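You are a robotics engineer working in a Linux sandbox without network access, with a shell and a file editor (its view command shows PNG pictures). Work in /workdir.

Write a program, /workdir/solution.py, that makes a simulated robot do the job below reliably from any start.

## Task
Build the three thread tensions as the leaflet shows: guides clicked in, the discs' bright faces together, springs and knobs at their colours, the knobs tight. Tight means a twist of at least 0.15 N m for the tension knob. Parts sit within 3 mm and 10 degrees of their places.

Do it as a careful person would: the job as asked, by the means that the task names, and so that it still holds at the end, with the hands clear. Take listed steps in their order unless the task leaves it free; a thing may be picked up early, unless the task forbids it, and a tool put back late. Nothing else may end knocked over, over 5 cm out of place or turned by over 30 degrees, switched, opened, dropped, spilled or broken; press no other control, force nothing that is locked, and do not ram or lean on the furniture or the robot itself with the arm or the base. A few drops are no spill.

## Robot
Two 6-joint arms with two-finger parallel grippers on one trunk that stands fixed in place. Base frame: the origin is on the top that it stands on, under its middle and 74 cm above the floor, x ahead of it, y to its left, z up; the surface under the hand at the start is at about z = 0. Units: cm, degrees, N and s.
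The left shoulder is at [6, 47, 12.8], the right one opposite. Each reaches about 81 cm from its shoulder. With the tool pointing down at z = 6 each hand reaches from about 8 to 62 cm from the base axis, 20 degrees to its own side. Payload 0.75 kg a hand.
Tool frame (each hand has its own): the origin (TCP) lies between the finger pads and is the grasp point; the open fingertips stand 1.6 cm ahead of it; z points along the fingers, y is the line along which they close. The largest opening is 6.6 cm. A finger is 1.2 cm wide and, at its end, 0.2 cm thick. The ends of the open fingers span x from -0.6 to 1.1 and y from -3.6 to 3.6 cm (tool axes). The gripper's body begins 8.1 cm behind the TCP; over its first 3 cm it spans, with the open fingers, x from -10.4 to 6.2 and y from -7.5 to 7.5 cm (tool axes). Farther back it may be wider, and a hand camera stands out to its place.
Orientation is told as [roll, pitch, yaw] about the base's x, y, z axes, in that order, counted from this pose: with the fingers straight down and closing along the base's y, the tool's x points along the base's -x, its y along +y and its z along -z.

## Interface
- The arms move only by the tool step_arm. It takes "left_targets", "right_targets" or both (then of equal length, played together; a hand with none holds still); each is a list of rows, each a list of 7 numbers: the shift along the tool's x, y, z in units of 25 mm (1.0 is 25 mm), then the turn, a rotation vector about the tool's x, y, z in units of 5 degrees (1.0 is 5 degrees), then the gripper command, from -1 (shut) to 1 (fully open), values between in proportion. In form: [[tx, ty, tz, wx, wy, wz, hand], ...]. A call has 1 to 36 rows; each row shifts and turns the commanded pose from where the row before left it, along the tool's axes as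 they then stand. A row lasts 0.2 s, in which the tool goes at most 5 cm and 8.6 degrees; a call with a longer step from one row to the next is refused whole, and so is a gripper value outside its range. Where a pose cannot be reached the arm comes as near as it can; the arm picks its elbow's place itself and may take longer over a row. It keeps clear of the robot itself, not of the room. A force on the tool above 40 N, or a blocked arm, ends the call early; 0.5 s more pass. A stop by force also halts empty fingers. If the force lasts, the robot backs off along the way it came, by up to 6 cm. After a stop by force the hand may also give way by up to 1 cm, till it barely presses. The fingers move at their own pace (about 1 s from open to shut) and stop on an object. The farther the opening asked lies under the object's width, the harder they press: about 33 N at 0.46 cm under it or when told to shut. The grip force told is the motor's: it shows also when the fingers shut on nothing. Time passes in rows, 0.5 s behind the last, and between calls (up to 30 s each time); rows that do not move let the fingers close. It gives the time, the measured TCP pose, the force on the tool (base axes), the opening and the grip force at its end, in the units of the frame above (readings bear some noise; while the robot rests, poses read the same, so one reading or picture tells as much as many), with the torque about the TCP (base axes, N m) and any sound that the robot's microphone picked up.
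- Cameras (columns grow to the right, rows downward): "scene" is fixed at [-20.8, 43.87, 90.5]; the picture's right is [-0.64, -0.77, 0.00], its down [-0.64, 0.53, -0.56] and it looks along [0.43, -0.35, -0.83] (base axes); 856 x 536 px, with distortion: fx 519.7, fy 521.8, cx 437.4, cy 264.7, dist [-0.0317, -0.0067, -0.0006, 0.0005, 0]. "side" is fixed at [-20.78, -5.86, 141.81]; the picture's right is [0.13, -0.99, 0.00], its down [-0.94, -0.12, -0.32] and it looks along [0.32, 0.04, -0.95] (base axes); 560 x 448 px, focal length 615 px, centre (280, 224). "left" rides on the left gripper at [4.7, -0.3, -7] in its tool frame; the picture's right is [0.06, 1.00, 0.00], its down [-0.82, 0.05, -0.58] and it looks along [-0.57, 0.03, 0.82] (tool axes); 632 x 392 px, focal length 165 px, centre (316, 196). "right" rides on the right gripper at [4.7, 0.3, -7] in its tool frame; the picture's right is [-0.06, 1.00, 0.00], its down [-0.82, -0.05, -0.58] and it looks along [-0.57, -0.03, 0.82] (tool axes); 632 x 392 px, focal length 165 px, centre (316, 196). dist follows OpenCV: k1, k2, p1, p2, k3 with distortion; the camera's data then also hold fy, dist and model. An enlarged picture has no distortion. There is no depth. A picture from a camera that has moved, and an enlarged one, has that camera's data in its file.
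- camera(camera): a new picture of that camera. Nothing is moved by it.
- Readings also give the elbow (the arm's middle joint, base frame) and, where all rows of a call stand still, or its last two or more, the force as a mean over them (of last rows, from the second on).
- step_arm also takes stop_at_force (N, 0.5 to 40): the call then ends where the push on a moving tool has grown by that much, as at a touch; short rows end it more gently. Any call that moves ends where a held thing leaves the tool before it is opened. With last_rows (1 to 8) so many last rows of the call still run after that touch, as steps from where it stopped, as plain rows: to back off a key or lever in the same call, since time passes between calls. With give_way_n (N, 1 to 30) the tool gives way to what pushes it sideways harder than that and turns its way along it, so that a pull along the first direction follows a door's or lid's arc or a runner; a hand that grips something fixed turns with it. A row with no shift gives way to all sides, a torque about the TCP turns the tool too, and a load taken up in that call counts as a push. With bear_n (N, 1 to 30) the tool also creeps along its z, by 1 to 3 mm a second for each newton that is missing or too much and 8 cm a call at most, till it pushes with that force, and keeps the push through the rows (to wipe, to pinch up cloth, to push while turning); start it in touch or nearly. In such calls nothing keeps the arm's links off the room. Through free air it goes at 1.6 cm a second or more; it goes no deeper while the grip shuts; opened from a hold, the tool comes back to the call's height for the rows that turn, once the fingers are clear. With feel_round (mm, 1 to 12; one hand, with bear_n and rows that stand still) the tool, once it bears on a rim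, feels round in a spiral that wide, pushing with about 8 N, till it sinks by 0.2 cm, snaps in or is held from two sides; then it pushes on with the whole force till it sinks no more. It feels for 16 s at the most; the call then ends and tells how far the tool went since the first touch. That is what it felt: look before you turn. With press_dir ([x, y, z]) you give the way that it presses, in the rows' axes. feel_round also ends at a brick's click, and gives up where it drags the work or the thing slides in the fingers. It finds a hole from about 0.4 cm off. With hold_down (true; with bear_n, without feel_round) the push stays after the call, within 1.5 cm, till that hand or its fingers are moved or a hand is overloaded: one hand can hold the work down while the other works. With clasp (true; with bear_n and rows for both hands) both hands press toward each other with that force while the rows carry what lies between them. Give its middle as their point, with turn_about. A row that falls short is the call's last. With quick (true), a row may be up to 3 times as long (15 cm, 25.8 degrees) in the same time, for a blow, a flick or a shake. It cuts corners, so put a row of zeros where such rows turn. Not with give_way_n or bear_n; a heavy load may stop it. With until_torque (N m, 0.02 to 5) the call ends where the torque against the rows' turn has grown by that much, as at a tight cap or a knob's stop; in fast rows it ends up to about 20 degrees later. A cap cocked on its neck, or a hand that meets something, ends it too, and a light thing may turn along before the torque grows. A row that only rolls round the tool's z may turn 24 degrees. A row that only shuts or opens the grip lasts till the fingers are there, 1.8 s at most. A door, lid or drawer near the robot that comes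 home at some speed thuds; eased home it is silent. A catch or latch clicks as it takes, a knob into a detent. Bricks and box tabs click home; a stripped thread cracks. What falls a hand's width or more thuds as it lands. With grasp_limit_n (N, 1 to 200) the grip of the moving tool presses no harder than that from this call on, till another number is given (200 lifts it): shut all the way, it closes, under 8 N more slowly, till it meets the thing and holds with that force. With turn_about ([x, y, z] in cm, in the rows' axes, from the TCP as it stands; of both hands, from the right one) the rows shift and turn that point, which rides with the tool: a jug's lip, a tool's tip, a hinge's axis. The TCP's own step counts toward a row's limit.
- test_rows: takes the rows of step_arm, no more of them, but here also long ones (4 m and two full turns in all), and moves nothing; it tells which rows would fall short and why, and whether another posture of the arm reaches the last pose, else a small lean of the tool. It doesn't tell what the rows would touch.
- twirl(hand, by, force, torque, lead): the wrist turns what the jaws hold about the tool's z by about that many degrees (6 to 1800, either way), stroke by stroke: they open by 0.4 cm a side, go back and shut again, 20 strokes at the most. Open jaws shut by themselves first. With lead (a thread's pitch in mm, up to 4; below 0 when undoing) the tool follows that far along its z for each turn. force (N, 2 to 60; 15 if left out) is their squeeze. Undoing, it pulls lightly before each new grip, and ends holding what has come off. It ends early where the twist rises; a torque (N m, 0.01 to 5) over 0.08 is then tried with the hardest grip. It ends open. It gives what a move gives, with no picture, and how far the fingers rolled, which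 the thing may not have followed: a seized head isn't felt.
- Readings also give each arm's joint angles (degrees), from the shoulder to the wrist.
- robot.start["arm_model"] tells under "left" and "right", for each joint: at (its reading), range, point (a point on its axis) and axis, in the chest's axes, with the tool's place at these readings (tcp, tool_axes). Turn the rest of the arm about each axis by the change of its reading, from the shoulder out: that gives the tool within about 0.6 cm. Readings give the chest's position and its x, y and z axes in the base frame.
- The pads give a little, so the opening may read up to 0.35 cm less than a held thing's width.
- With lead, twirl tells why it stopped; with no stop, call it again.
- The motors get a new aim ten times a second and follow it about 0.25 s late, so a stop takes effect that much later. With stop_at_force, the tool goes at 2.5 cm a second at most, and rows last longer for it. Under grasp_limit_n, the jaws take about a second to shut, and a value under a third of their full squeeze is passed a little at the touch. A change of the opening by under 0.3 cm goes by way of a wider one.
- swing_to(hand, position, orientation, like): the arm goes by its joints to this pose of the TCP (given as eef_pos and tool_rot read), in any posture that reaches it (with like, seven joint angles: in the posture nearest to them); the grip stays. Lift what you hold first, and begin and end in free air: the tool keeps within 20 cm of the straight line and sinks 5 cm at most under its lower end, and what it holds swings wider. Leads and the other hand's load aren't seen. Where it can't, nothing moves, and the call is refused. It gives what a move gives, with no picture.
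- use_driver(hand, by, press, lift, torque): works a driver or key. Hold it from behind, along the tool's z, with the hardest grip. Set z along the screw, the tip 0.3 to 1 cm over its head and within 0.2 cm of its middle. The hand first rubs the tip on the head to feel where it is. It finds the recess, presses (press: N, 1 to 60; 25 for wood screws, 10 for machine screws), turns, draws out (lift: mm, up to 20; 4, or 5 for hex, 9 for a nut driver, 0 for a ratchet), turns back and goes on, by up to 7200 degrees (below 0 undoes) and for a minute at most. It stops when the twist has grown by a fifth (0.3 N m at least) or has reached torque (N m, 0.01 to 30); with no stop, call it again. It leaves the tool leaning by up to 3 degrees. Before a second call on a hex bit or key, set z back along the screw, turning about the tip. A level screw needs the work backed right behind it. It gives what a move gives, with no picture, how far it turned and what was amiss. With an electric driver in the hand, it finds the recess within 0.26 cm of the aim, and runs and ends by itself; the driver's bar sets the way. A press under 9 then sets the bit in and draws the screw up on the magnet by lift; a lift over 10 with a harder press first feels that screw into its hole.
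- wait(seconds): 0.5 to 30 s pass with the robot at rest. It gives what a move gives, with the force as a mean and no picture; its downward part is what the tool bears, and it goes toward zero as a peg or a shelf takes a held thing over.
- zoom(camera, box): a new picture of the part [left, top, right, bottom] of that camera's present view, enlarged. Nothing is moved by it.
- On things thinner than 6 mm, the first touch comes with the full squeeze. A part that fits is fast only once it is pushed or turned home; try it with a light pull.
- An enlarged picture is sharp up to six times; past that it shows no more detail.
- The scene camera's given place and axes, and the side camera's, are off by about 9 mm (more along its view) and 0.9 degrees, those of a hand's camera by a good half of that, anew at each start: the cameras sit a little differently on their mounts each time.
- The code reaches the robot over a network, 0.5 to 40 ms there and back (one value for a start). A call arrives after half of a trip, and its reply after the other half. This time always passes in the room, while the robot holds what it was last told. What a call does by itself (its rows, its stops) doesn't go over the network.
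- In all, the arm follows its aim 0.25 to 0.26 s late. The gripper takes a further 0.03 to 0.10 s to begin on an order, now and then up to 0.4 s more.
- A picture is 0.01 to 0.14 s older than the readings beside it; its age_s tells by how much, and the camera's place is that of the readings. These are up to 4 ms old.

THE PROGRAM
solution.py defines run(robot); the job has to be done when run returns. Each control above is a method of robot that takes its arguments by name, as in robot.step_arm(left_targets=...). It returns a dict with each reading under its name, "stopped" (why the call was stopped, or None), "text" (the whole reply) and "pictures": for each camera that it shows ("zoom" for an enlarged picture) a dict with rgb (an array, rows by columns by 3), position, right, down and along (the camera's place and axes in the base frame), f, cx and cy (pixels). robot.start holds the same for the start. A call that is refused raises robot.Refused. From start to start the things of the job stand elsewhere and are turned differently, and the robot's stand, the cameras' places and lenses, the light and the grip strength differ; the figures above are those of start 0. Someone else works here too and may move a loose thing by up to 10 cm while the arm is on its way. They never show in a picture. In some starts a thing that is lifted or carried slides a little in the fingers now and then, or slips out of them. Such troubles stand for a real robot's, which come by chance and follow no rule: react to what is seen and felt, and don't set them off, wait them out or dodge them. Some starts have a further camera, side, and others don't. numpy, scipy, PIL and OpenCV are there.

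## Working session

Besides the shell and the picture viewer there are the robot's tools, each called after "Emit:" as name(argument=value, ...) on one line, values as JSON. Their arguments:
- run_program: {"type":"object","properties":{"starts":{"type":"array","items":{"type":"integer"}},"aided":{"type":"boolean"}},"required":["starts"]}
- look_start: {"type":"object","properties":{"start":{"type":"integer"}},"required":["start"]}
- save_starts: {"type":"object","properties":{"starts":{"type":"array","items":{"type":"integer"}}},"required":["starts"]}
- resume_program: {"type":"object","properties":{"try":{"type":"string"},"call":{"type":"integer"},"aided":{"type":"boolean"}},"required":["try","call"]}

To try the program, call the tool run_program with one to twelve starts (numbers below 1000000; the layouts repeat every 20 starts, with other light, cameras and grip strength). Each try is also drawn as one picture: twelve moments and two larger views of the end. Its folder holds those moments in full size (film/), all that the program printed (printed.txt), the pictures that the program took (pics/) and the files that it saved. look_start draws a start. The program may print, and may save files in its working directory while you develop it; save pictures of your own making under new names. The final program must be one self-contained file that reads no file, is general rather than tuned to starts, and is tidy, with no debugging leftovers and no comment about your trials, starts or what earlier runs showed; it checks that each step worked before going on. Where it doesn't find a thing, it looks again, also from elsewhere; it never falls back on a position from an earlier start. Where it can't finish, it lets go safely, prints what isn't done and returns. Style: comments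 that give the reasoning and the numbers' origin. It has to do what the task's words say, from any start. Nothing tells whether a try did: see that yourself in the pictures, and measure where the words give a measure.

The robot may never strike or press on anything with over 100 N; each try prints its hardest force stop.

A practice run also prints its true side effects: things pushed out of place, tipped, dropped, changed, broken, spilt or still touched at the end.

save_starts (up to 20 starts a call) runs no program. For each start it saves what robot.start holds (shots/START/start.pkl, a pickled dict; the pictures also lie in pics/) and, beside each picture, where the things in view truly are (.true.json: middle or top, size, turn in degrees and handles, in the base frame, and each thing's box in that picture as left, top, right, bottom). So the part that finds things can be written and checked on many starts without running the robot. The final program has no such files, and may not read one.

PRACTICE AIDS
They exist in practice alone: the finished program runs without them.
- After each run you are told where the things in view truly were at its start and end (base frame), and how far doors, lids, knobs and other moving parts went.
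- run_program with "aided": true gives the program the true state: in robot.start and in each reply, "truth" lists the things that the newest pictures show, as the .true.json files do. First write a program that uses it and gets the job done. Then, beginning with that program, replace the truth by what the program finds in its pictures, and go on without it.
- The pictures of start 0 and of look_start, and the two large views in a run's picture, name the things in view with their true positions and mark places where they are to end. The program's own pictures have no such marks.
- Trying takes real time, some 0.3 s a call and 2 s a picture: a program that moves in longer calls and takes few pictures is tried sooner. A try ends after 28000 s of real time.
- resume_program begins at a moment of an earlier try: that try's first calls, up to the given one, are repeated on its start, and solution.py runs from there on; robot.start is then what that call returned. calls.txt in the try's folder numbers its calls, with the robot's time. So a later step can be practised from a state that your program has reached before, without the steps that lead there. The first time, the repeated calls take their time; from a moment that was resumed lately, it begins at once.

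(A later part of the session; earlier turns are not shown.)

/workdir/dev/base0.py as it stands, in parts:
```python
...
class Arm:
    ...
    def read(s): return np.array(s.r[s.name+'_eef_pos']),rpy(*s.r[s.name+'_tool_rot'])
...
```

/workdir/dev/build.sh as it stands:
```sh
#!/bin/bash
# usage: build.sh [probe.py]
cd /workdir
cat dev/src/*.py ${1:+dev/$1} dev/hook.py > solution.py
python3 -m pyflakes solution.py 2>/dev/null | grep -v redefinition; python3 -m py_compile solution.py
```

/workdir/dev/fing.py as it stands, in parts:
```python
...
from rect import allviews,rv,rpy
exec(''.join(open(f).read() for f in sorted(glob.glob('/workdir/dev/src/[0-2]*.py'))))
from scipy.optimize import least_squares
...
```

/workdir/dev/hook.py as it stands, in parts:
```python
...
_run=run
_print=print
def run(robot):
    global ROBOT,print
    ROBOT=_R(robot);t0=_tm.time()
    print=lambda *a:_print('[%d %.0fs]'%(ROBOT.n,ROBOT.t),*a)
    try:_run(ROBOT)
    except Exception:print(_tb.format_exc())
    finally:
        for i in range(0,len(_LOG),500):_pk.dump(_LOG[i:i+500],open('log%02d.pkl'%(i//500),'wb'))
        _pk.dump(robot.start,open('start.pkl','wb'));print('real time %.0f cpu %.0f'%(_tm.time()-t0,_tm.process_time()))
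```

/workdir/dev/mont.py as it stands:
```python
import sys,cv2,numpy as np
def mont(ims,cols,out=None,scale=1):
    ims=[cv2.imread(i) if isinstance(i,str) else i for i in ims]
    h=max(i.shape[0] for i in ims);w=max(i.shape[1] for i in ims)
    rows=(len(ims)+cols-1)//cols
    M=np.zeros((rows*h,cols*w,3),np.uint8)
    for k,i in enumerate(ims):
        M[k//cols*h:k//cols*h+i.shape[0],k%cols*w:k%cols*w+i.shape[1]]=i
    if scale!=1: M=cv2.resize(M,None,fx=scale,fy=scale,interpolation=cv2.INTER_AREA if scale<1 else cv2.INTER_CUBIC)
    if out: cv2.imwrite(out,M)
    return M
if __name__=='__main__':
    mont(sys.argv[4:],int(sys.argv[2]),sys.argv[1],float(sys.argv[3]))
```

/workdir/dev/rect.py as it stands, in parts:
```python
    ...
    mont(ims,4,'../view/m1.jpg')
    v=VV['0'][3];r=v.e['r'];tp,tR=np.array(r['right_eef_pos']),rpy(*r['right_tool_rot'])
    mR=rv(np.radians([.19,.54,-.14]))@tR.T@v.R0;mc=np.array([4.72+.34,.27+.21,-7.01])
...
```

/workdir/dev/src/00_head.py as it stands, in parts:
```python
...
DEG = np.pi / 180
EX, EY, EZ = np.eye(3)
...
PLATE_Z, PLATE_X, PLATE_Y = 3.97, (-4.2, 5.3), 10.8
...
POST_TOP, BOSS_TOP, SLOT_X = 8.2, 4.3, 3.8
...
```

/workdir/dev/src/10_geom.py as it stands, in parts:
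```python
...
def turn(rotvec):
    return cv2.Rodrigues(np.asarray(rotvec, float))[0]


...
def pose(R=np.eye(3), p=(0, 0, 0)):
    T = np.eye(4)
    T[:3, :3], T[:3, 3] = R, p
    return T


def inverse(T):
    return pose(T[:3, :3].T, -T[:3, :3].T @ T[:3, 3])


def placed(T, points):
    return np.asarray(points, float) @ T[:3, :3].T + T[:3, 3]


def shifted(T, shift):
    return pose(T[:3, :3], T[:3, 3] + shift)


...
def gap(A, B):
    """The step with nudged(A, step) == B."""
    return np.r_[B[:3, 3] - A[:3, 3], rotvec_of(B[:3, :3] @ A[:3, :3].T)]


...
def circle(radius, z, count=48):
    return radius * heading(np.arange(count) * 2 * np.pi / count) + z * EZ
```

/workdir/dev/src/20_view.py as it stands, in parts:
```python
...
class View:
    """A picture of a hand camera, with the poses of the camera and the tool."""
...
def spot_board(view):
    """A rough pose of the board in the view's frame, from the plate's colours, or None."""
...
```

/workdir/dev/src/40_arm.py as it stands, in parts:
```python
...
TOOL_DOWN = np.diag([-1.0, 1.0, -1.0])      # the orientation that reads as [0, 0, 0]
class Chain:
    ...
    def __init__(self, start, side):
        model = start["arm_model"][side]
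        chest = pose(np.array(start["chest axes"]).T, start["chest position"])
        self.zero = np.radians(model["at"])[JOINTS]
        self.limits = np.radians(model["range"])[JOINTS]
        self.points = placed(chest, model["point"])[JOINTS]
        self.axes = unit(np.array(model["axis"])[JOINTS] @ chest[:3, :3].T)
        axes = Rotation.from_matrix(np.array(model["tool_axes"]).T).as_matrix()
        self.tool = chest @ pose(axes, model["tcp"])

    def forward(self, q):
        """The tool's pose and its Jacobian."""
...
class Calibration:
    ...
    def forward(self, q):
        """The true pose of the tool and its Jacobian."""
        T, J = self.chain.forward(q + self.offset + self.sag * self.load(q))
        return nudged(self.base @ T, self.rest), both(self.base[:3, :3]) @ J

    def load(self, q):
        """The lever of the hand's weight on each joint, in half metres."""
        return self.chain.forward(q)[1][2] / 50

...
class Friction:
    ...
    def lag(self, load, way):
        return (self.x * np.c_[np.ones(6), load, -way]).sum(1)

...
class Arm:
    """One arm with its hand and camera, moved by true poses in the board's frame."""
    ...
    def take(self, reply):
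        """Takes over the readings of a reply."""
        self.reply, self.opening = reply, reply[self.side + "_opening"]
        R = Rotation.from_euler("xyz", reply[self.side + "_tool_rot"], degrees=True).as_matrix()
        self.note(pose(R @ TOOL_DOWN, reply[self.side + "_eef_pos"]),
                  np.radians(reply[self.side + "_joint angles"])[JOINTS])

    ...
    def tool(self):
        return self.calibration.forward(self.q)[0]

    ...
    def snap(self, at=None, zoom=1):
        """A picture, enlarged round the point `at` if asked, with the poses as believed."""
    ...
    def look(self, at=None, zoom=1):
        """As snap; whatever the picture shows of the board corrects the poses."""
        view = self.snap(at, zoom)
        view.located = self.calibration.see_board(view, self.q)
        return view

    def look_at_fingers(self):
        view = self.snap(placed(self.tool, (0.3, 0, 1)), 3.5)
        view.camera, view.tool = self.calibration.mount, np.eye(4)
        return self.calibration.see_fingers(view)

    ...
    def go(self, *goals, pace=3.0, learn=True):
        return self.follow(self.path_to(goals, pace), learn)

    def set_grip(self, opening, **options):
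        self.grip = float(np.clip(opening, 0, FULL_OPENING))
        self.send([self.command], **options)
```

Emit:
run_program(starts=[2,7], aided=true)

```text
start 2: the program ran to its end; ended at 80 s after 66 calls; force stops 0; side effects: none; picture: runs/007_start2/film.png
truly, at the start (base frame, cm): tension disc middle [26.5, 11.5, 2.3], turned -90.0 degrees; tension disc middle [33.0, 11.5, 2.3], turned -90.0 degrees; spring seat middle [39.5, 11.5, 2.5], turned -90.0 degrees; tension spring middle [39.5, -26.3, 2.9], turned -90.0 degrees; tension disc middle [26.5, 17.3, 2.3], turned -90.0 degrees; tension disc middle [33.0, 17.3, 2.3], turned -90.0 degrees; spring seat middle [39.5, 17.3, 2.5], turned -90.0 degrees; tension spring middle [39.5, -32.1, 2.9], turned -90.0 degrees; tension disc middle [26.5, 23.1, 2.3], turned -90.0 degrees; tension disc middle [33.0, 23.1, 2.3], turned -90.0 degrees; spring seat middle [39.5, 23.1, 2.5], turned -90.0 degrees; tension spring middle [39.5, -20.5, 2.9], turned -90.0 degrees; tension knob middle [30.6, -39.1, 1.1], turned -24.0 degrees; thread guide middle [26.0, -20.5, 2.9], turned -90.0 degrees; tension knob middle [32.5, -20.5, 2.4], turned -90.0 degrees; thread guide middle [22.5, -28.4, 2.8], turned 175.0 degrees
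truly, at the end (base frame, cm): tension disc middle [26.5, 11.5, 2.3], turned -90.0 degrees; tension disc middle [33.0, 11.5, 2.3], turned -90.0 degrees; spring seat middle [39.5, 11.5, 2.5], turned -90.0 degrees; tension spring middle [39.5, -26.3, 2.9], turned -90.0 degrees; tension disc middle [26.5, 17.3, 2.3], turned -90.0 degrees; tension disc middle [33.0, 17.3, 2.3], turned -90.0 degrees; spring seat middle [39.5, 17.3, 2.5], turned -90.0 degrees; tension spring middle [39.5, -32.1, 2.9], turned -90.0 degrees; tension disc middle [26.5, 23.1, 2.3], turned -90.0 degrees; tension disc middle [33.0, 23.1, 2.3], turned -90.0 degrees; spring seat middle [39.5, 23.1, 2.5], turned -90.0 degrees; tension spring middle [39.5, -20.5, 2.9], turned -90.0 degrees; tension knob middle [30.6, -39.1, 1.1], turned -24.0 degrees; thread guide middle [26.0, -20.5, 2.9], turned -90.0 degrees; tension knob middle [32.5, -20.5, 2.4], turned -90.0 degrees; thread guide middle [22.5, -28.4, 2.8], turned 175.0 degrees
]
[24 28s]     [-0.04 -0.08 -0.01 -0.08  0.07  0.01]
[26 31s] (0, -7, 12) 90 True corr [ 0.05 -0.04  0.03  0.13  0.14  0.03] err [ 0.04  0.02 -0.01  0.13 -0.18  0.06]
[27 33s]     [ 0.03 -0.14  0.06 -0.16  0.04  0.12]
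[28 34s]     [ 0.05 -0.05  0.08 -0.07 -0.06  0.02]
[29 35s]     [ 0.04 -0.03  0.07  0.03 -0.06  0.02]
[30 36s]     [ 0.07  0.03  0.04  0.22 -0.17  0.01]
[31 37s]     [ 0.06  0.02  0.04  0.12 -0.16  0.01]
[33 40s] (3, -20, 12) 90 True corr [-0.54 -0.07 -0.13 -0.05  0.07  0.06] err [-0.12  0.13  0.12  0.35  0.02  0.12]
[34 41s]     [ 0.02 -0.13 -0.12 -0.12  0.52  0.16]
[35 42s]     [ 0.15 -0.08 -0.1  -0.16 -0.08  0.16]
[36 43s]     [ 0.09  0.03  0.    0.23 -0.1  -0.35]
[37 44s]     [ 0.06  0.03  0.   -0.07 -0.19  0.06]
[38 45s]     [ 0.03  0.03 -0.02 -0.07 -0.09  0.06]
[40 49s] (3, -20, 8) 0 True corr [-0.05  0.02 -0.03 -0.05  0.06  0.14] err [-0.04  0.01 -0.12 -0.09  0.18  0.25]
[41 50s]     [ 0.01  0.11 -0.03  0.13 -0.19 -0.06]
[42 51s]     [-0.02 -0.04  0.01 -0.05  0.12  0.04]
[43 52s]     [ 0.04 -0.    0.02  0.15 -0.09  0.04]
[44 54s]     [-0.07  0.   -0.   -0.05  0.12 -0.06]
[45 55s]     [-0.06  0.01  0.01  0.06  0.11  0.04]
[47 57s] (3, -25, 8) -60 True corr [ 0.    0.02  0.01 -0.04  0.15  0.08] err [ 0.06  0.17  0.04  0.36 -0.19 -0.42]
[48 59s]     [-0.   -0.02  0.04 -0.01 -0.13 -0.  ]
[49 60s]     [-0.11  0.01 -0.16 -0.1   0.5   0.1 ]
[50 61s]     [ 0.03  0.05  0.12  0.22 -0.35 -0.1 ]
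[51 62s]     [-0.02  0.01  0.01  0.13  0.04 -0.1 ]
[52 63s]     [-0.01  0.    0.01  0.04 -0.   -0.1 ]
[54 66s] (0, -7, 12) 0 True corr [0.06 0.03 0.   0.04 0.09 0.05] err [-0.   -0.12 -0.12 -0.38 -0.08 -0.27]
[55 67s]     [ 0.12 -0.03 -0.09 -0.22 -0.15  0.44]
[56 68s]     [ 0.11  0.    0.06  0.05 -0.37 -0.25]
[57 70s]     [-0.01 -0.08  0.06 -0.13  0.04 -0.15]
[58 71s]     [ 0.03 -0.    0.06  0.07 -0.07 -0.15]
[59 72s]     [ 0.04  0.02  0.06  0.17 -0.08 -0.05]
[61 75s] (0, 0, 12) 60 True corr [ 0.09  0.02 -0.02  0.07  0.09  0.05] err [-0.09 -0.04  0.12 -0.16 -0.1   0.  ]
[62 76s]     [ 0.    0.09  0.09  0.21 -0.08 -0.  ]
[63 77s]     [-0.12 -0.09 -0.14 -0.21  0.19 -0.  ]
[64 78s]     [ 0.09  0.11  0.22  0.38 -0.19 -0.  ]
[65 79s]     [ 0.   -0.11 -0.03 -0.24 -0.03 -0.  ]
[66 80s]     [ 0.04  0.15  0.21  0.35 -0.06  0.  ]
[66 80s] [-2.08 -0.25  0.23  0.67  0.97 -3.35] [ 0.    0.17 -0.02  0.   -0.03  0.  ] [[ 0.08  0.    0.36]
 [-0.87 -1.4   0.68]
 [ 0.06  0.25  0.46]
 [-0.28  0.11  0.21]
 [ 0.22 -0.04  0.15]
 [ 0.19 -0.    0.37]]
[66 80s] real time 81 cpu 1

start 7: the program ran to its end; ended at 79 s after 66 calls; force stops 0; side effects: none; picture: runs/007_start7/film.png
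truly, at the start (base frame, cm): tension disc middle [16.5, 21.5, 2.3], turned -90.0 degrees; tension disc middle [23.0, 21.5, 2.3], turned -90.0 degrees; spring seat middle [29.5, 21.5, 2.5], turned -90.0 degrees; tension spring middle [29.5, -16.3, 2.9], turned -90.0 degrees; tension disc middle [16.5, 27.3, 2.3], turned -90.0 degrees; tension disc middle [23.0, 27.3, 2.3], turned -90.0 degrees; spring seat middle [29.5, 27.3, 2.5], turned -90.0 degrees; tension spring middle [29.5, -22.1, 2.9], turned -90.0 degrees; tension disc middle [16.5, 33.1, 2.3], turned -90.0 degrees; tension disc middle [23.0, 33.1, 2.3], turned -90.0 degrees; spring seat middle [29.5, 33.1, 2.5], turned -90.0 degrees; tension spring middle [29.5, -10.5, 2.9], turned -90.0 degrees; tension knob middle [23.9, -29.6, 1.1], turned 2.0 degrees; thread guide middle [10.7, -12.4, 1.5], turned -169.0 degrees; tension knob middle [19.9, -9.8, 2.4], turned 97.0 degrees; thread guide middle [9.9, -19.4, 1.5], turned 148.0 degrees
truly, at the end (base frame, cm): tension disc middle [16.5, 21.5, 2.3], turned -90.0 degrees; tension disc middle [23.0, 21.5, 2.3], turned -90.0 degrees; spring seat middle [29.5, 21.5, 2.5], turned -90.0 degrees; tension spring middle [29.5, -16.3, 2.9], turned -90.0 degrees; tension disc middle [16.5, 27.3, 2.3], turned -90.0 degrees; tension disc middle [23.0, 27.3, 2.3], turned -90.0 degrees; spring seat middle [29.5, 27.3, 2.5], turned -90.0 degrees; tension spring middle [29.5, -22.1, 2.9], turned -90.0 degrees; tension disc middle [16.5, 33.1, 2.3], turned -90.0 degrees; tension disc middle [23.0, 33.1, 2.3], turned -90.0 degrees; spring seat middle [29.5, 33.1, 2.5], turned -90.0 degrees; tension spring middle [29.5, -10.5, 2.9], turned -90.0 degrees; tension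 knob middle [23.9, -29.6, 1.1], turned 2.0 degrees; thread guide middle [10.7, -12.4, 1.5], turned -169.0 degrees; tension knob middle [19.9, -9.8, 2.4], turned 97.0 degrees; thread guide middle [9.9, -19.4, 1.5], turned 148.0 degrees
]
[24 28s]     [ 0.11  0.06 -0.06  0.17 -0.3  -0.  ]
[26 31s] (0, -7, 12) 90 True corr [ 0.04 -0.05 -0.04  0.24  0.28 -0.01] err [ 0.03  0.   -0.01 -0.02 -0.02  0.06]
[27 33s]     [-0.   -0.12  0.   -0.18 -0.06 -0.01]
[28 34s]     [ 0.01 -0.08 -0.01 -0.28  0.04  0.  ]
[29 35s]     [-0.02  0.07  0.01  0.11  0.03 -0.02]
[30 36s]     [ 0.01 -0.09 -0.17 -0.2  -0.07 -0.03]
[31 37s]     [-0.11 -0.05  0.04 -0.2   0.24 -0.11]
[33 39s] (3, -20, 12) 90 True corr [-0.14 -0.11  0.02 -0.01 -0.01  0.21] err [ 0.15  0.16  0.15  0.35 -0.12 -0.08]
[34 40s]     [-0.02 -0.03 -0.04 -0.12  0.14 -0.24]
[35 42s]     [ 0.03 -0.01  0.01  0.   -0.17  0.25]
[36 43s]     [ 0.01  0.03  0.01  0.09 -0.07 -0.06]
[37 44s]     [-0.01  0.05 -0.    0.19  0.03 -0.07]
[38 45s]     [-0.03 -0.06  0.01 -0.1   0.14 -0.05]
[40 48s] (3, -20, 8) 0 True corr [-0.11  0.07 -0.01 -0.11  0.06  0.21] err [-0.02  0.08 -0.25  0.05  0.13  0.01]
[41 50s]     [-0.09  0.03  0.14  0.18 -0.08 -0.21]
[42 51s]     [-0.08 -0.02  0.01 -0.09  0.01  0.28]
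[43 52s]     [-0.1   0.02  0.02  0.11  0.21 -0.02]
[44 53s]     [-0.09 -0.03  0.02  0.01  0.21 -0.02]
[45 54s]     [-0.01  0.03 -0.12  0.    0.    0.06]
[47 57s] (3, -25, 8) -60 True corr [-0.05  0.05 -0.03 -0.06  0.15  0.01] err [ 0.04 -0.01 -0.    0.1  -0.03 -0.05]
[48 58s]     [ 0.02  0.05 -0.    0.22  0.    0.03]
[49 59s]     [ 0.02 -0.    0.01  0.09  0.04  0.03]
[50 60s]     [ 0.02 -0.01  0.01  0.09  0.04  0.03]
[51 61s]     [ 0.01 -0.01  0.01  0.09  0.04  0.03]
[52 62s]     [ 0.01 -0.01  0.01  0.1   0.03  0.03]
[54 65s] (0, -7, 12) 0 True corr [ 0.    0.02  0.01  0.04 -0.04  0.02] err [-0.03 -0.16 -0.11 -0.49 -0.28  0.22]
[55 66s]     [ 0.09  0.12  0.02  0.41 -0.06 -0.13]
[56 68s]     [ 0.14 -0.1   0.01 -0.2  -0.33 -0.14]
[57 69s]     [ 0.05 -0.02  0.03  0.02  0.06 -0.13]
[58 70s]     [ 0.1   0.02  0.03  0.12 -0.15 -0.04]
[59 71s]     [-0.01 -0.11 -0.02 -0.18  0.07 -0.14]
[61 74s] (0, 0, 12) 60 True corr [ 0.05 -0.07  0.02  0.08  0.05 -0.05] err [ 0.08 -0.09  0.36  0.12 -0.2  -0.15]
[62 75s]     [0.01 0.07 0.09 0.23 0.07 0.14]
[63 76s]     [-0.01 -0.17 -0.03 -0.47  0.15 -0.32]
[64 77s]     [ 0.05  0.01  0.14  0.12 -0.1   0.15]
[65 78s]     [-0.03 -0.04  0.07 -0.11  0.15 -0.22]
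[66 80s]     [ 0.07  0.08 -0.01  0.2  -0.16  0.14]
[66 80s] [-0.17 -0.38  0.16  3.73  0.3  -2.38] [ 0.    0.11  0.03 -0.   -0.01 -0.  ] [[-0.09  0.    0.33]
 [-1.88 -1.61  0.68]
 [ 0.58  0.29  0.39]
 [-0.34  0.64  0.17]
 [-0.06  0.04  0.13]
 [ 0.08  0.    0.37]]
[66 80s] real time 82 cpu 2
```

```bash
cd /workdir; head -8 runs/007_start2/printed.txt; head -8 runs/007_start7/printed.txt
python3 - <<'E'
s=open('dev/hook.py').read()
s=s.replace("""    print=lambda *a:_print('[%d %.0fs]'%(ROBOT.n,ROBOT.t),*a)
    try:_run(ROBOT)
    except Exception:print(_tb.format_exc())""","""    _f=open('log.txt','w')
    print=lambda *a:_print('[%d %.0fs]'%(ROBOT.n,ROBOT.t),*a,file=_f,flush=True)
    try:_run(ROBOT)
    except Exception:print(_tb.format_exc());_print(_tb.format_exc()[-700:])""")
s=s.replace("_LOG=[]","_LOG=[]\nU=np.array([1,1,1,DEG,DEG,DEG])")
open('dev/hook.py','w').write(s)
E
cat > dev/pc.py <<'E'
def down(p,yaw=0): return pose(turn(yaw*DEG*EZ)@TOOL_DOWN,p)
def find_board(A):
    s=1 if A.side=='left' else -1
    A.go(down((24,s*40,28)))
    A.look_at_fingers();A.set_grip(2);A.look_at_fingers();A.set_grip(6.6)
    A.go(down((24,s*12,30)))
    v=A.snap();B=spot_board(v);A.calibration.base=inverse(B)
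    for k in range(2):A.look(np.array([0,0,4.]),1+k)
    for p,yaw in (((0,7,14),0),((0,7,14),90),((3,20,14),90),((3,20,14),0)):
        A.go(down(np.array(p)*(1,s,1),-s*yaw));print('cal',A.look().located)
def park(A):A.go(shifted(A.tool,(0,0,20-A.tool[2,3])),down((5,40 if A.side=='left' else -45,22)))
def settle(A,g,tol=.06,n=8):
    for k in range(n):
        A.go(g);e=gap(g,A.tool)
        if np.hypot(*e[:2])<tol and abs(e[2])<2*tol:break
    print('settled',k+1,e/U)
def show(A,tag,g=None):
    r=A.reply;s=A.side
    print(tag,A.tool[:3,3],'' if g is None else gap(g,A.tool)/U,'F',r[s+'_ft_force'],'M',r[s+'_moment'],'open',A.opening,r[s+'_grip_force'],r['stopped'])
def zoom(A,z=3):return A.look(placed(A.tool,(.3,0,1.6)),z)
def pick(A,P,yaw,hold,width,force):
    """P: part pose, hold: part origin in tool frame"""
    g=down((0,0,0),yaw);g=shifted(g,P[:3,3]-placed(g,hold))
    A.grip=width+1.4
    A.go(shifted(g,(0,0,14-g[2,3])));A.go(shifted(g,(0,0,3)));A.look();zoom(A)
    A.go(shifted(g,(0,0,1)));settle(A,g,.08);A.look();zoom(A)
    A.set_grip(0,grasp_limit_n=force);show(A,'gripped',g);zoom(A)
    H=inverse(A.tool)@P;print('hold',H[:3,3]);H[1,3]=0
    T=A.tool;A.go(shifted(T,(0,0,2.5)),pace=.5,learn=False);show(A,'lifted');A.go(shifted(T,(0,0,14-T[2,3])));zoom(A)
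    return H
def thread(A,H,y,yaw,z):
    g=down((0,0,0),yaw);g=shifted(g,np.array([0,y,POST_TOP])-placed(g,H[:3,3]))
    A.go(shifted(g,(0,0,14-g[2,3])),shifted(g,(0,0,1.5)));A.look();zoom(A)
    settle(A,shifted(g,(0,0,.35)));zoom(A)
    for d in (-.1,-.5,-1.):
        h=shifted(g,(0,0,d));A.go(h,pace=.3,learn=False);show(A,'down',h)
        if POST_TOP+d<z+.6:break
    zoom(A)
    h=shifted(g,(0,0,z+.25-POST_TOP));A.go(h,pace=.4,learn=False);show(A,'down',h);zoom(A)
    A.set_grip(A.opening+1);show(A,'open',h);zoom(A)
    A.go(shifted(h,(0,0,14-h[2,3])),pace=1.5);A.look(np.array([0,y,6.]),4)
E
cat > dev/p5.py <<'E'
def run(robot):
    L,R=Arm(robot,'left'),Arm(robot,'right')
    R.go(down((24,-45,25)))
    A=L;find_board(A)
    for x,z,w,hz in ((-3.7,4.3,2.6,1.35),(2.8,4.6,2.6,1.35),(9.3,4.9,2.0,1.4)):
        H=pick(A,pose(p=(x,16,2.1)),-45,(.3,0,hz),w,200);thread(A,H,0,-45,z)
    park(A)
    A=R;find_board(A)
    H=pick(A,pose(p=(9.3,-27.6,2.1)),45,(.3,0,1.9),1.4,15);thread(A,H,0,45,5.7)
    # guide
    H=pick(A,pose(p=(10.7-20.2,-12.4-5.5,0)),11,(.3,0,2.9),.6,200)
    g=down((0,0,0),90);g=shifted(g,np.array([SLOT_X,-7,PLATE_Z])-placed(g,H[:3,3]))
    A.go(shifted(g,(0,0,14-g[2,3])),shifted(g,(0,0,1.5)));A.look();zoom(A)
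    settle(A,shifted(g,(0,0,.3)));zoom(A)
    for d in (-.1,-.5,-1.):
        h=shifted(g,(0,0,d));A.go(h,pace=.3,learn=False);show(A,'down',g);zoom(A)
    A.take(robot.step_arm(right_targets=[[0]*6+[-1]]*6,bear_n=20,feel_round=3));print(A.reply['text'][:900]);show(A,'felt',g);zoom(A)
    A.set_grip(1.6);show(A,'open',g);zoom(A)
    A.take(robot.step_arm(right_targets=[[0,0,-.4,0,0,0,-.5]]*8));show(A,'up',g);A.look(np.array([SLOT_X,-7,5.]),4)
    sync(A);g=down((0,-10,14),45);A.go(g,learn=False);show(A,'after sync',g);A.go(g);A.go(g)
    # knob
    H=pick(A,pose(p=(19.9-20.2,-9.8-5.5,1.3)),45,(0.1,0,2.2),3.0,200)
    g=down((0,0,0),60);g=shifted(g,np.array([0,0,POST_TOP])-placed(g,H[:3,3]))
    A.go(shifted(g,(0,0,14-g[2,3])),shifted(g,(0,0,1.5)));A.look();zoom(A)
    settle(A,shifted(g,(0,0,.35)));zoom(A)
    for d in (-.1,-.5,-1.):
        h=shifted(g,(0,0,d));A.go(h,pace=.3,learn=False);show(A,'down',g);zoom(A)
    for k in range(2):
        A.take(robot.twirl(hand='right',by=1800,force=20,torque=.25,lead=1.0));print(A.reply['text'][:900]);show(A,'twirl',g);zoom(A)
    A.take(robot.step_arm(right_targets=[[0,0,-.4,0,0,0,.5]]*8));show(A,'up',g);A.look(np.array([0,0,7.]),4)
    sync(A);g=down((-4,-10,14),45);A.go(g,learn=False);show(A,'after sync',g);A.look(np.array([0,0,7.]),4)
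def sync(A):
    c=A.chain.forward(A.q-A.friction.lag(A.calibration.load(A.q),np.zeros(6)))[0]
    A.take(A.robot.swing_to(hand=A.side,position=c[:3,3].tolist(),orientation=Rotation.from_matrix(c[:3,:3]@TOOL_DOWN).as_euler('xyz',degrees=True).tolist(),like=A.reply[A.side+'_joint angles']))
    A.command=c;print(A.reply['text'][:300]);show(A,'sync')
E
cat dev/pc.py dev/p5.py > dev/_p.py; dev/build.sh _p.py
```

```text
[3 6s] fingers True [ 0.44 -0.19 -0.3   0.06  0.33  0.01]
[5 8s] fingers 1.99 True [ 0.45 -0.27 -0.29 -0.3   0.28 -0.2 ]
[8 12s] board [30.73 -4.42  0.  ] [ 0.  0. -6.]
[9 12s] True [-6.11 -7.6  29.51] [-30.59   2.22   0.04] [-0.18 -0.08 -0.03  0.95  0.91  1.51]
[10 12s] True [-6.14 -7.61 29.49] [-30.71   1.97   0.03] [-0.14 -0.05 -0.07  0.88  0.89  1.99]
[12 15s] (0, -7, 18) 0 True corr [-0.01 -0.58 -0.01 -0.15 -0.12  0.15] err [ 0.08  0.08  0.07 -0.11 -0.06  0.4 ]
[13 16s]     [-0.07  0.04  0.01 -0.    0.19 -0.28]
[14 17s]     [ 0.03 -0.02 -0.01 -0.2  -0.21  0.12]
[3 6s] fingers True [-0.05  0.03  0.18  0.01  0.22  0.37]
[5 8s] fingers 2.0 True [-0.06 -0.01  0.17 -0.16  0.29  0.28]
[8 12s] board [23.18  4.16  0.  ] [0. 0. 0.]
[9 12s] True [  3.   -17.24  29.72] [-19.72  -6.41   0.03] [-0.62 -0.32 -0.13  3.85  0.49 -1.03]
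[10 12s] True [  2.99 -17.25  29.7 ] [-19.72  -6.38   0.04] [-0.62 -0.35 -0.03  3.82  0.38 -1.13]
[12 15s] (0, -7, 18) 0 True corr [ 0.15  0.07  0.03 -0.05 -0.18  0.06] err [ 0.19  0.06  0.06 -0.11 -0.36 -0.51]
[13 16s]     [-0.24 -0.01 -0.12 -0.23  0.05  0.28]
[14 17s]     [-0.04  0.08  0.13  0.17 -0.06  0.11]
```

Emit:
run_program(starts=[7], aided=true)

```text
start 7: the program ran to its end; ended at 314 s after 246 calls; force stops 0; side effects: none; picture: runs/008_start7/film.png
truly, at the start (base frame, cm): tension disc middle [16.5, 21.5, 2.3], turned -90.0 degrees; tension disc middle [23.0, 21.5, 2.3], turned -90.0 degrees; spring seat middle [29.5, 21.5, 2.5], turned -90.0 degrees; tension spring middle [29.5, -16.3, 2.9], turned -90.0 degrees; tension disc middle [16.5, 27.3, 2.3], turned -90.0 degrees; tension disc middle [23.0, 27.3, 2.3], turned -90.0 degrees; spring seat middle [29.5, 27.3, 2.5], turned -90.0 degrees; tension spring middle [29.5, -22.1, 2.9], turned -90.0 degrees; tension disc middle [16.5, 33.1, 2.3], turned -90.0 degrees; tension disc middle [23.0, 33.1, 2.3], turned -90.0 degrees; spring seat middle [29.5, 33.1, 2.5], turned -90.0 degrees; tension spring middle [29.5, -10.5, 2.9], turned -90.0 degrees; tension knob middle [23.9, -29.6, 1.1], turned 2.0 degrees; thread guide middle [10.7, -12.4, 1.5], turned -169.0 degrees; tension knob middle [19.9, -9.8, 2.4], turned 97.0 degrees; thread guide middle [9.9, -19.4, 1.5], turned 148.0 degrees
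truly, at the end (base frame, cm): tension disc middle [16.5, 21.5, 2.3], turned -90.0 degrees; tension disc middle [23.0, 21.5, 2.3], turned -90.0 degrees; spring seat middle [29.5, 21.5, 2.5], turned -90.0 degrees; tension spring middle [29.5, -16.3, 2.9], turned -90.0 degrees; tension disc middle [16.5, 27.3, 2.3], turned -90.0 degrees; tension disc middle [23.0, 27.3, 2.3], turned -90.0 degrees; spring seat middle [29.5, 27.3, 2.5], turned -90.0 degrees; tension spring middle [20.1, 5.5, 5.1], turned -88.0 degrees; tension disc middle [16.5, 33.1, 2.3], turned -90.0 degrees; tension disc middle [23.0, 33.1, 2.3], turned -90.0 degrees; spring seat middle [29.5, 33.1, 2.5], turned -90.0 degrees; tension spring middle [29.5, -10.5, 2.9], turned -90.0 degrees; tension knob middle [23.9, -29.6, 1.1], turned 2.0 degrees; thread guide middle [24.0, -1.5, 4.5], turned -90.0 degrees; tension knob middle [20.2, 5.5, 8.8], turned -157.0 degrees; thread guide middle [9.9, -19.4, 1.5], turned 148.0 degrees
```

```bash
cd /workdir; cut -c1-700 runs/008_start7/log.txt | grep -v '^left_\|^right_\|^chest'
```

```text
[12 17s] cal False
[14 20s] cal False
[16 22s] cal False
[18 26s] cal False
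[26 35s] settled 3 [-0.05 -0.03 -0.02 -0.04  0.2   0.07]
[29 37s] gripped [-3.54 15.79  3.43] [-0.05 -0.   -0.02 -0.04  0.19  0.06] F [2.5, -0.7, -0.9] M [0.04, 0.09, 0.01] open 0.0 17.6 None
[30 37s] hold [0.19 0.05 1.33]
[31 39s] lifted [-3.66 15.99  6.01]  F [0.8, -1.6, -0.5] M [0.05, 0.08, 0.08] open 0.0 17.8 None
[37 44s] settled 1 [-0.04 -0.03  0.01 -0.07  0.17  0.1 ]
[39 46s] down [ 0.06 -0.04  9.45] [-0.07  0.1   0.02  0.28 -0.1   0.55] F [1.9, 1.2, -1.4] M [-0.06, 0.07, 0.09] open 0.0 18.1 None
[40 47s] down [ 0.06 -0.16  9.04] [-0.08 -0.02  0.01  0.12 -0.09  0.03] F [-3.0, -0.3, 1.5] M [-0.06, -0.06, 0.09] open 0.0 18.0 None
[41 48s] down [ 0.09 -0.09  8.62] [-0.05  0.04  0.09  0.38 -0.2   0.06] F [2.1, -0.6, 1.6] M [0.12, 0.02, -0.08] open 0.0 17.9 None
[43 49s] down [ 0.1  -0.12  8.48] [-0.03  0.02  2.6   0.15 -0.44  0.08] F [-0.4, -0.9, 5.6] M [0.14, -0.05, 0.01] open 0.0 18.2 None
[45 52s] open [0.4  0.15 8.52] [ 0.27  0.28  2.64  0.79 -1.32 -0.23] F [2.2, -5.6, -1.2] M [-0.07, 0.01, -0.09] open 0.86 0.0 None
[61 69s] settled 8 [-0.18 -0.19 -0.   -0.3   0.54 -0.07]
[64 70s] gripped [ 2.94 15.56  3.46] [-0.08 -0.23  0.01 -0.46  0.25  0.14] F [0.5, -0.7, -1.2] M [0.1, 0.07, 0.06] open 0.02 18.3 None
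[65 70s] hold [0.33 0.26 1.33]
[66 72s] lifted [ 2.95 15.55  5.78]  F [-1.7, -1.0, -2.0] M [-0.02, -0.1, 0.08] open 0.02 18.2 None
[73 79s] settled 2 [-0.06  0.01 -0.09  0.23  0.16  0.01]
[75 80s] down [ 0.11 -0.2   9.44] [-0.13  0.04  0.01 -0.01  0.67 -0.17] F [0.0, 2.1, -0.4] M [-0.01, -0.02, 0.0] open 0.02 18.6 None
[76 82s] down [ 0.08 -0.22  9.05] [-0.16  0.02  0.02  0.09  0.26 -0.03] F [-3.3, -1.3, 0.5] M [-0.11, 0.03, 0.07] open 0.02 17.7 None
[77 83s] down [ 0.07 -0.16  8.59] [-0.17  0.07  0.06 -0.05  0.25 -0.13] F [0.3, 2.0, 2.5] M [0.14, -0.04, -0.07] open 0.02 18.3 None
[79 84s] down [ 0.08 -0.17  8.55] [-0.16  0.06  2.37 -0.1   0.09  0.28] F [0.5, -3.8, 3.9] M [0.04, 0.04, -0.02] open 0.02 18.0 None
[81 86s] open [0.37 0.09 8.57] [ 0.14  0.33  2.39  0.42 -0.77  0.36] F [4.6, -6.9, -2.8] M [-0.04, 0.06, -0.11] open 0.86 0.1 None
[97 103s] settled 8 [-0.12 -0.17 -0.05 -0.13  0.13  0.02]
[100 104s] gripped [ 9.4  15.62  3.46] [-0.11 -0.17 -0.04 -0.1   0.15  0.13] F [-1.3, -1.0, -0.3] M [0.08, 0.0, 0.04] open 0.0 17.8 None
[101 104s] hold [0.27 0.25 1.32]
[102 106s] lifted [ 9.6  15.8   5.82]  F [3.2, -2.9, -0.1] M [0.08, 0.11, -0.06] open 0.0 18.1 None
[109 113s] settled 2 [ 0.05  0.02  0.04  0.14  0.36 -0.11]
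[111 115s] down [ 0.08 -0.12  9.51] [-0.1   0.07  0.09  0.23  0.48  0.07] F [1.5, 2.0, 1.4] M [0.13, 0.03, -0.02] open 0.0 18.3 None
[112 116s] down [-0.04 -0.13  9.12] [-0.23  0.06  0.09  0.01  0.52  0.04] F [-1.1, -0.7, 0.1] M [0.01, -0.05, 0.01] open 0.0 18.2 None
[113 118s] down [-0.1  -0.12  8.81] [-0.29  0.07  0.29 -0.19  0.49  0.03] F [-3.0, -0.8, 0.9] M [-0.05, 0.01, 0.09] open 0.0 17.7 None
[115 118s] down [-0.15 -0.12  8.87] [-0.34  0.07  2.39 -0.28  0.29  0.06] F [-3.5, -3.9, 1.6] M [-0.12, 0.0, 0.1] open 0.0 18.0 None
[117 120s] open [0.2  0.12 8.88] [ 0.01  0.31  2.41  0.31 -0.74  0.16] F [-0.6, -7.2, -1.0] M [-0.11, -0.08, 0.09] open 0.84 0.0 None
[132 137s] cal True
[134 141s] cal True
[136 143s] cal True
[138 147s] cal True
[144 154s] settled 1 [ 0.03  0.04 -0.05  0.09  0.    0.22]
[147 155s] gripped [  9.54 -27.41   3.92] [ 0.03 -0.02 -0.08 -0.02 -0.01  0.11] F [1.2, 0.4, -1.3] M [0.03, 0.04, 0.07] open 1.33 15.0 None
[148 155s] hold [0.3  0.01 1.83]
[149 157s] lifted [  9.55 -27.42   6.64]  F [-0.2, -1.0, -0.4] M [-0.04, 0.11, 0.0] open 1.33 14.6 None
[159 168s] settled 5 [ 0.01  0.01  0.03  0.07 -0.13 -0.03]
[161 170s] down [0.18 0.14 9.88] [-0.03 -0.07 -0.05 -0.16 -0.07  0.11] F [-0.8, -5.5, -3.5] M [0.11, -0.04, -0.06] open 1.33 15.1 None
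[162 171s] down [0.19 0.12 9.67] [-0.02 -0.09  0.14 -0.23 -0.    0.09] F [-1.3, -10.5, -3.1] M [0.13, -0.04, -0.01] open 1.33 14.5 None
[163 173s] down [0.2 0.2 9.4] [-0.01 -0.01  0.37  0.13 -0.08  0.04] F [0.0, -1.6, -0.6] M [-0.05, -0.05, 0.05] open 1.33 14.3 None
[165 174s] down [0.18 0.18 7.73] [-0.03 -0.03 -0.04  0.13  0.02  0.05] F [1.8, 6.9, 1.0] M [-0.05, -0.04, 0.0] open 1.33 14.9 None
[167 175s] open [0.15 0.18 7.75] [-0.06 -0.03 -0.03  0.06  0.1   0.04] F [-0.1, -1.6, -0.4] M [0.07, -0.06, 0.0] open 2.3 0.0 None
[178 187s] settled 3 [-0.    0.01 -0.04  0.06  0.1   0.15]
[181 188s] gripped [ -9.12 -17.84   2.91] [ 0.09  0.01  0.01 -0.08 -0.04  0.3 ] F [0.4, 0.5, 0.2] M [0.06, 0.05, 0.08] open 0.7 23.1 None
[182 188s] hold [0.36 0.02 2.91]
[183 190s] lifted [ -9.11 -18.03   5.28]  F [0.4, -2.3, -2.8] M [0.09, 0.02, 0.02] open 0.7 23.3 None
[192 200s] settled 4 [ 0.01 -0.04 -0.11 -0.14  0.07  0.04]
[194 201s] down [ 3.8  -6.71  6.84] [ 0.   -0.07 -0.04 -0.15  0.03  0.02] F [-1.7, -7.5, -0.5] M [0.04, -0.03, 0.06] open 0.47 23.1 None
[196 203s] down [ 3.81 -6.62  6.85] [ 0.01  0.02 -0.03  0.13 -0.08 -0.  ] F [-0.2, -1.0, 5.2] M [0.04, 0.03, -0.01] open 0.47 23.0 None
[198 204s] down [ 3.84 -6.62  6.77] [ 0.04  0.02 -0.11  0.33 -0.22 -0.03] F [-0.2, 1.5, 8.0] M [-0.45, 0.17, 0.0] open 0.47 23.1 None
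[200 206s] t: 206.5
right joints allow a turn about the tool's z of: [190.0, -150.0]
the right tool went since the first touch: [-0.02, 0.0, -0.15]
heard: snap
stopped in row 6 (right hand
[200 206s] felt [ 3.81 -6.66  6.08] [ 0.01 -0.02 -0.8   0.52 -0.27 -0.01] F [-1.9, -4.2, -3.2] M [0.21, 0.05, 0.06] open 0.47 23.2 stopped in row 6 (right hand): it sank and bears again, or is held from two sides; the commanded pose is now the measured one
[202 208s] open [ 3.75 -6.64  6.07] [-0.05  0.   -0.81  0.63 -0.18 -0.12] F [1.3, 3.9, 0.8] M [-0.09, -0.01, -0.06] open 1.57 0.1 None
[204 210s] up [ 3.44 -6.82 13.03] [-0.36 -0.18  6.15 -0.5   0.42  0.26] F [0.2, -0.6, -3.9] M [0.07, -0.1, -0.06] open 1.57 0.0 None
[206 210s] t: 210.4
[206 210s] sync [ 3.42 -6.78 12.82]  F [0.2, 2.5, 2.4] M [-0.06, -0.02, -0.07] open 1.57 0.0 None
[207 213s] after sync [ -0.05 -10.01  12.99] [-0.05 -0.01 -1.01 -1.27  0.49  0.28] F [1.3, 4.3, -0.1] M [-0.05, 0.01, -0.02] open 1.57 0.1 None
[216 223s] settled 2 [ 0.03 -0.03 -0.02 -0.02 -0.09  0.1 ]
[219 224s] gripped [ -0.3  -15.23   3.47] [-0.07  0.   -0.03  0.04  0.09  0.13] F [-0.4, 2.5, -0.1] M [0.01, -0.04, -0.06] open 2.91 23.3 None
[220 224s] hold [ 0.08 -0.07  2.17]
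[221 226s] lifted [ -0.23 -14.99   6.07]  F [1.7, 6.5, -1.8] M [0.0, 0.02, 0.0] open 2.91 23.1 None
[230 235s] settled 4 [-0.02  0.05  0.01 -0.06  0.06  0.22]
[232 236s] down [0.03 0.01 9.96] [-0.01 -0.06 -0.41 -0.08  0.04  0.12] F [1.5, 5.8, 0.6] M [-0.03, 0.03, 0.03] open 2.91 22.3 None
[234 237s] down [0.05 0.04 9.95] [ 0.01 -0.03 -0.42  0.16  0.03 -0.01] F [2.3, 10.0, 5.5] M [-0.11, 0.14, 0.0] open 2.91 22.8 None
[236 238s] down [0.06 0.03 9.95] [ 0.02 -0.03 -0.42  0.33 -0.07 -0.03] F [-2.3, -9.8, 4.3] M [0.09, -0.11, -0.01] open 2.91 23.0 None
[238 269s] t: 269.4
fingers rolled: 169.0
strokes: 5
stopped: the arm has no room for the strokes
[238 269s] twirl [ 0.03 -0.09  9.62] [  -0.01   -0.15   -0.75   -0.51   -0.12 -130.51] F [4.3, 12.3, 4.5] M [-0.15, 0.22, 0.14] open 2.91 18.2 the arm has no room for the strokes
[240 307s] t: 306.6
fingers rolled: 99.0
strokes: 4
stopped: the arm has no room for the strokes
[240 307s] twirl [ 0.13 -0.17  9.38] [   0.09   -0.24   -0.99   -1.13   -0.42 -130.41] F [0.2, 5.7, 3.1] M [0.13, 0.0, 0.07] open 2.91 17.7 the arm has no room for the strokes
[242 309s] up [ 0.02 -0.09 17.7 ] [  -0.02   -0.16    7.33   -0.94   -0.19 -130.28] F [-3.0, -13.9, -3.9] M [0.06, 0.02, -0.04] open 4.92 0.0 None
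[244 310s] t: 309.6
[244 310s] sync [-0.01 -0.11 17.7 ]  F [-3.1, -13.2, -3.8] M [0.07, -0.01, 0.04] open 4.92 0.1 None
[245 314s] after sync [ -3.85 -10.07  14.09] [ 0.15 -0.07  0.09  0.09 -0.29 -0.19] F [0.6, 1.1, -0.6] M [0.06, -0.07, -0.07] open 0.01 17.3 None
[246 314s] real time 501 cpu 5
```

```bash
cd /workdir; cat > dev/lg.py <<'E'
import glob,pickle,sys,os
sys.path.insert(0,'/workdir/dev')
exec(''.join(open(f).read() for f in sorted(glob.glob('/workdir/dev/src/*.py'))))
from mont import mont
np.set_printoptions(precision=2,suppress=True,linewidth=200)
U=np.array([1,1,1,DEG,DEG,DEG])
def rundir(r): return sorted(glob.glob('/workdir/runs/%s*'%r),key=len)[0]
def load(r):
    L={}
    for f in sorted(glob.glob(rundir(r)+'/log*.pkl')):
        for e in pickle.load(open(f,'rb')):L[e['n']]=e
    return L
def rgb(e):return cv2.imdecode(np.frombuffer(e['P']['rgb'],np.uint8),1)[...,::-1].copy()
def view(e):
    v=View({**e['P'],'rgb':rgb(e)},e['camera'],e['tool'],e['opening']);v.located=e.get('located');v.n=e['n'];return v
def lab(im,t):
    im=np.ascontiguousarray(im).astype(np.uint8);cv2.putText(im,str(t),(5,24),0,.8,(255,0,255),2);return im
def dots(im,px,c=(255,0,255),r=1):
    for p in np.reshape(px,(-1,2)):
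        if np.isfinite(p).all() and abs(p).max()<5000:cv2.circle(im,(int(round(p[0]*16)),int(round(p[1]*16))),int(r*16),c,-1,cv2.LINE_AA,4)
    return im
def sheet(ims,cols=3,scale=.75,out='/workdir/view/m1.jpg'):
    h=max(i.shape[0] for i in ims);w=max(i.shape[1] for i in ims);rows=(len(ims)+cols-1)//cols
    M=np.zeros((rows*h,cols*w,3),np.uint8)
    for k,i in enumerate(ims):M[k//cols*h:k//cols*h+i.shape[0],k%cols*w:k%cols*w+i.shape[1]]=i
    cv2.imwrite(out,cv2.resize(M,None,fx=scale,fy=scale,interpolation=cv2.INTER_AREA)[...,::-1],[1,90])
if __name__=='__main__':
    L=load(sys.argv[1]);sheet([lab(rgb(L[int(n)]),n) for n in sys.argv[4:]],int(sys.argv[2]),float(sys.argv[3]))
E
python3 dev/lg.py 008 4 0.6 8 10 146 150 160 164 166 170 180 184 193 205 218 231 233 243; python3 - <<'E'
from dev.lg import *
L=load('008')
for n in (236,238,240,244):print(L[n]['r']['text'][:1200].replace('\n',' | ').split('chest pos')[0].split('right_eef')[1],L[n]['r']['text'][-300:].replace('\n',' | '),'\n')
E
```

```text
_pos: [20.29, 6.03, 9.54] | right_tool_rot: [-3.7, -1.4, 58.9] | right_ft_force: [-2.3, -9.8, 4.3] | right_moment: [0.09, -0.11, -0.01] | right_opening: 2.91 | right_grip_force: 23.0 | right_joint angles: [76.3, 43.2, 0.0, 49.0, -3.9, 87.7, 17.6] | right_elbow: [12.1, -22.91, 30.55] | right joints allow a turn about the tool's z of: [150.0, -190.0] |  ht_opening: 2.91 | right_grip_force: 23.0 | right_joint angles: [76.3, 43.2, 0.0, 49.0, -3.9, 87.7, 17.6] | right_elbow: [12.1, -22.91, 30.55] | right joints allow a turn about the tool's z of: [150.0, -190.0] | chest position: [0.02, 0.0, 12.79] | chest axes: [[1.0, 0.0, 0.0], [0.0, 1.0, 0.0], [0.0, 0.0, 1.0]] 

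_pos: [20.28, 5.89, 9.19] | right_tool_rot: [2.9, -2.3, -71.7] | right_ft_force: [4.3, 12.3, 4.5] | right_moment: [-0.15, 0.22, 0.14] | right_opening: 2.91 | right_grip_force: 18.2 | right_joint angles: [76.2, 43.3, 0.0, 49.3, -3.7, 87.7, 148.0] | right_elbow: [11.91, -22.92, 30.47] |  1 | right_grip_force: 18.2 | right_joint angles: [76.2, 43.3, 0.0, 49.3, -3.7, 87.7, 148.0] | right_elbow: [11.91, -22.92, 30.47] | chest position: [0.02, 0.0, 12.79] | chest axes: [[1.0, 0.0, 0.0], [0.0, 1.0, 0.0], [0.0, 0.0, 1.0]] | fingers rolled: 169.0 | strokes: 5 | stopped: the arm has no room for the strokes 

_pos: [20.37, 5.7, 8.94] | right_tool_rot: [2.5, -2.6, -71.6] | right_ft_force: [0.2, 5.7, 3.1] | right_moment: [0.13, 0.0, 0.07] | right_opening: 2.91 | right_grip_force: 17.7 | right_joint angles: [76.0, 43.4, 0.0, 49.8, -3.5, 87.6, 147.7] | right_elbow: [12.11, -23.0, 30.37] |  .91 | right_grip_force: 17.7 | right_joint angles: [76.0, 43.4, 0.0, 49.8, -3.5, 87.6, 147.7] | right_elbow: [12.11, -23.0, 30.37] | chest position: [0.02, 0.0, 12.79] | chest axes: [[1.0, 0.0, 0.0], [0.0, 1.0, 0.0], [0.0, 0.0, 1.0]] | fingers rolled: 99.0 | strokes: 4 | stopped: the arm has no room for the strokes 

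_pos: [20.15, 5.83, 17.28] | right_tool_rot: [2.4, -2.6, -72.7] | right_ft_force: [-3.1, -13.2, -3.8] | right_moment: [0.07, -0.01, 0.04] | right_opening: 4.92 | right_grip_force: 0.1 | right_joint angles: [76.2, 48.5, 0.0, 24.2, -3.5, 108.3, 147.7] | right_elbow: [12.39, -21.82, 28.38] |  orce: [-3.1, -13.2, -3.8] | right_moment: [0.07, -0.01, 0.04] | right_opening: 4.92 | right_grip_force: 0.1 | right_joint angles: [76.2, 48.5, 0.0, 24.2, -3.5, 108.3, 147.7] | right_elbow: [12.39, -21.82, 28.38] | chest position: [0.02, 0.0, 12.79] | chest axes: [[1.0, 0.0, 0.0], [0.0, 1.0, 0.0], [0.0, 0.0, 1.0]] 
Traceback (most recent call last):
  File "/workdir/dev/lg.py", line 28, in <module>
    L=load(sys.argv[1]);sheet([lab(rgb(L[int(n)]),n) for n in sys.argv[4:]],int(sys.argv[2]),float(sys.argv[3]))
                                   ~~~^^^^^^^^^^^
  File "/workdir/dev/lg.py", line 13, in rgb
    def rgb(e):return cv2.imdecode(np.frombuffer(e['P']['rgb'],np.uint8),1)[...,::-1].copy()
                                                 ~^^^^^
KeyError: 'P'
```

View /workdir/view/m1.jpg

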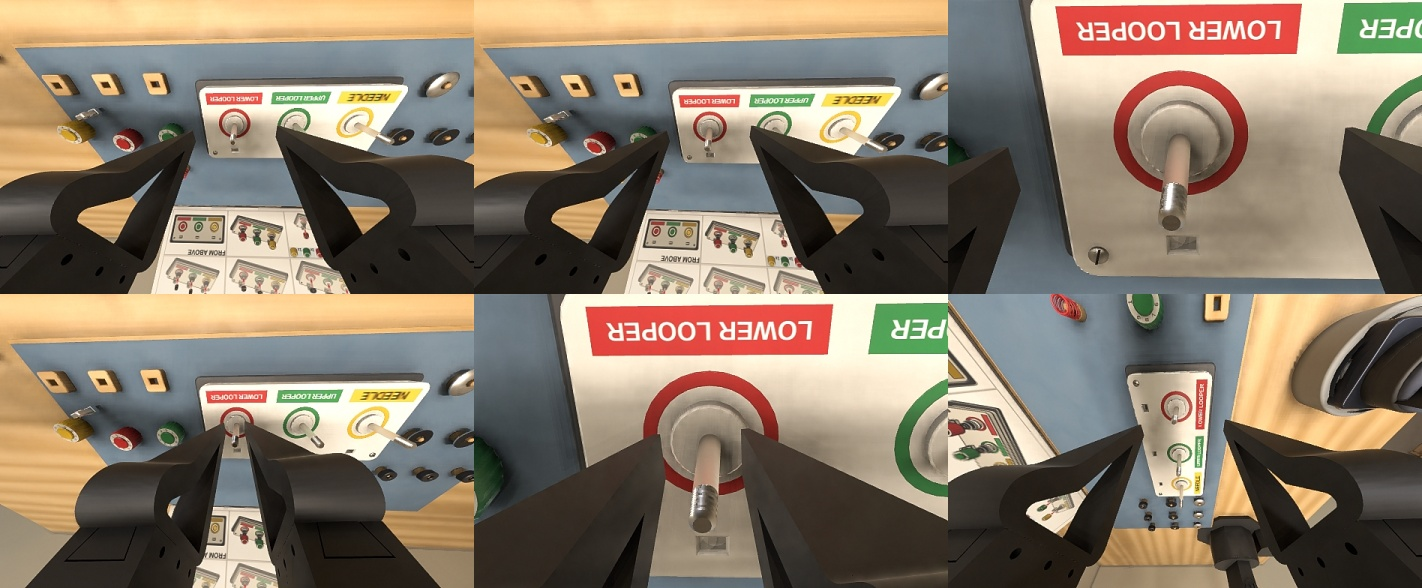

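```bash
cd /workdir; python3 - <<'E'
s=open('dev/lg.py').read()
s=s.replace("L=load(sys.argv[1]);sheet([lab(rgb(L[int(n)]),n) for n in sys.argv[4:]],","L=load(sys.argv[1]);sheet([lab(rgb(L[n]),n) for n in pics(L,sys.argv[4:])],")
s=s.replace("if __name__","""def pics(L,args):
    N=[n for n in L if 'P' in L[n]];out=[]
    for a in args:
        a=str(a)
        if '-' in a:lo,hi=map(int,a.split('-'));out+=[n for n in N if lo<=n<=hi]
        else:out.append(min(N,key=lambda n:abs(n-int(a))))
    return out
if __name__""")
open('dev/lg.py','w').write(s)
E
python3 dev/lg.py 008 4 0.6 8 10 146 151 160 164 166 170 180 185 193 205 218 231 233 243
```

```text
(no output)
```

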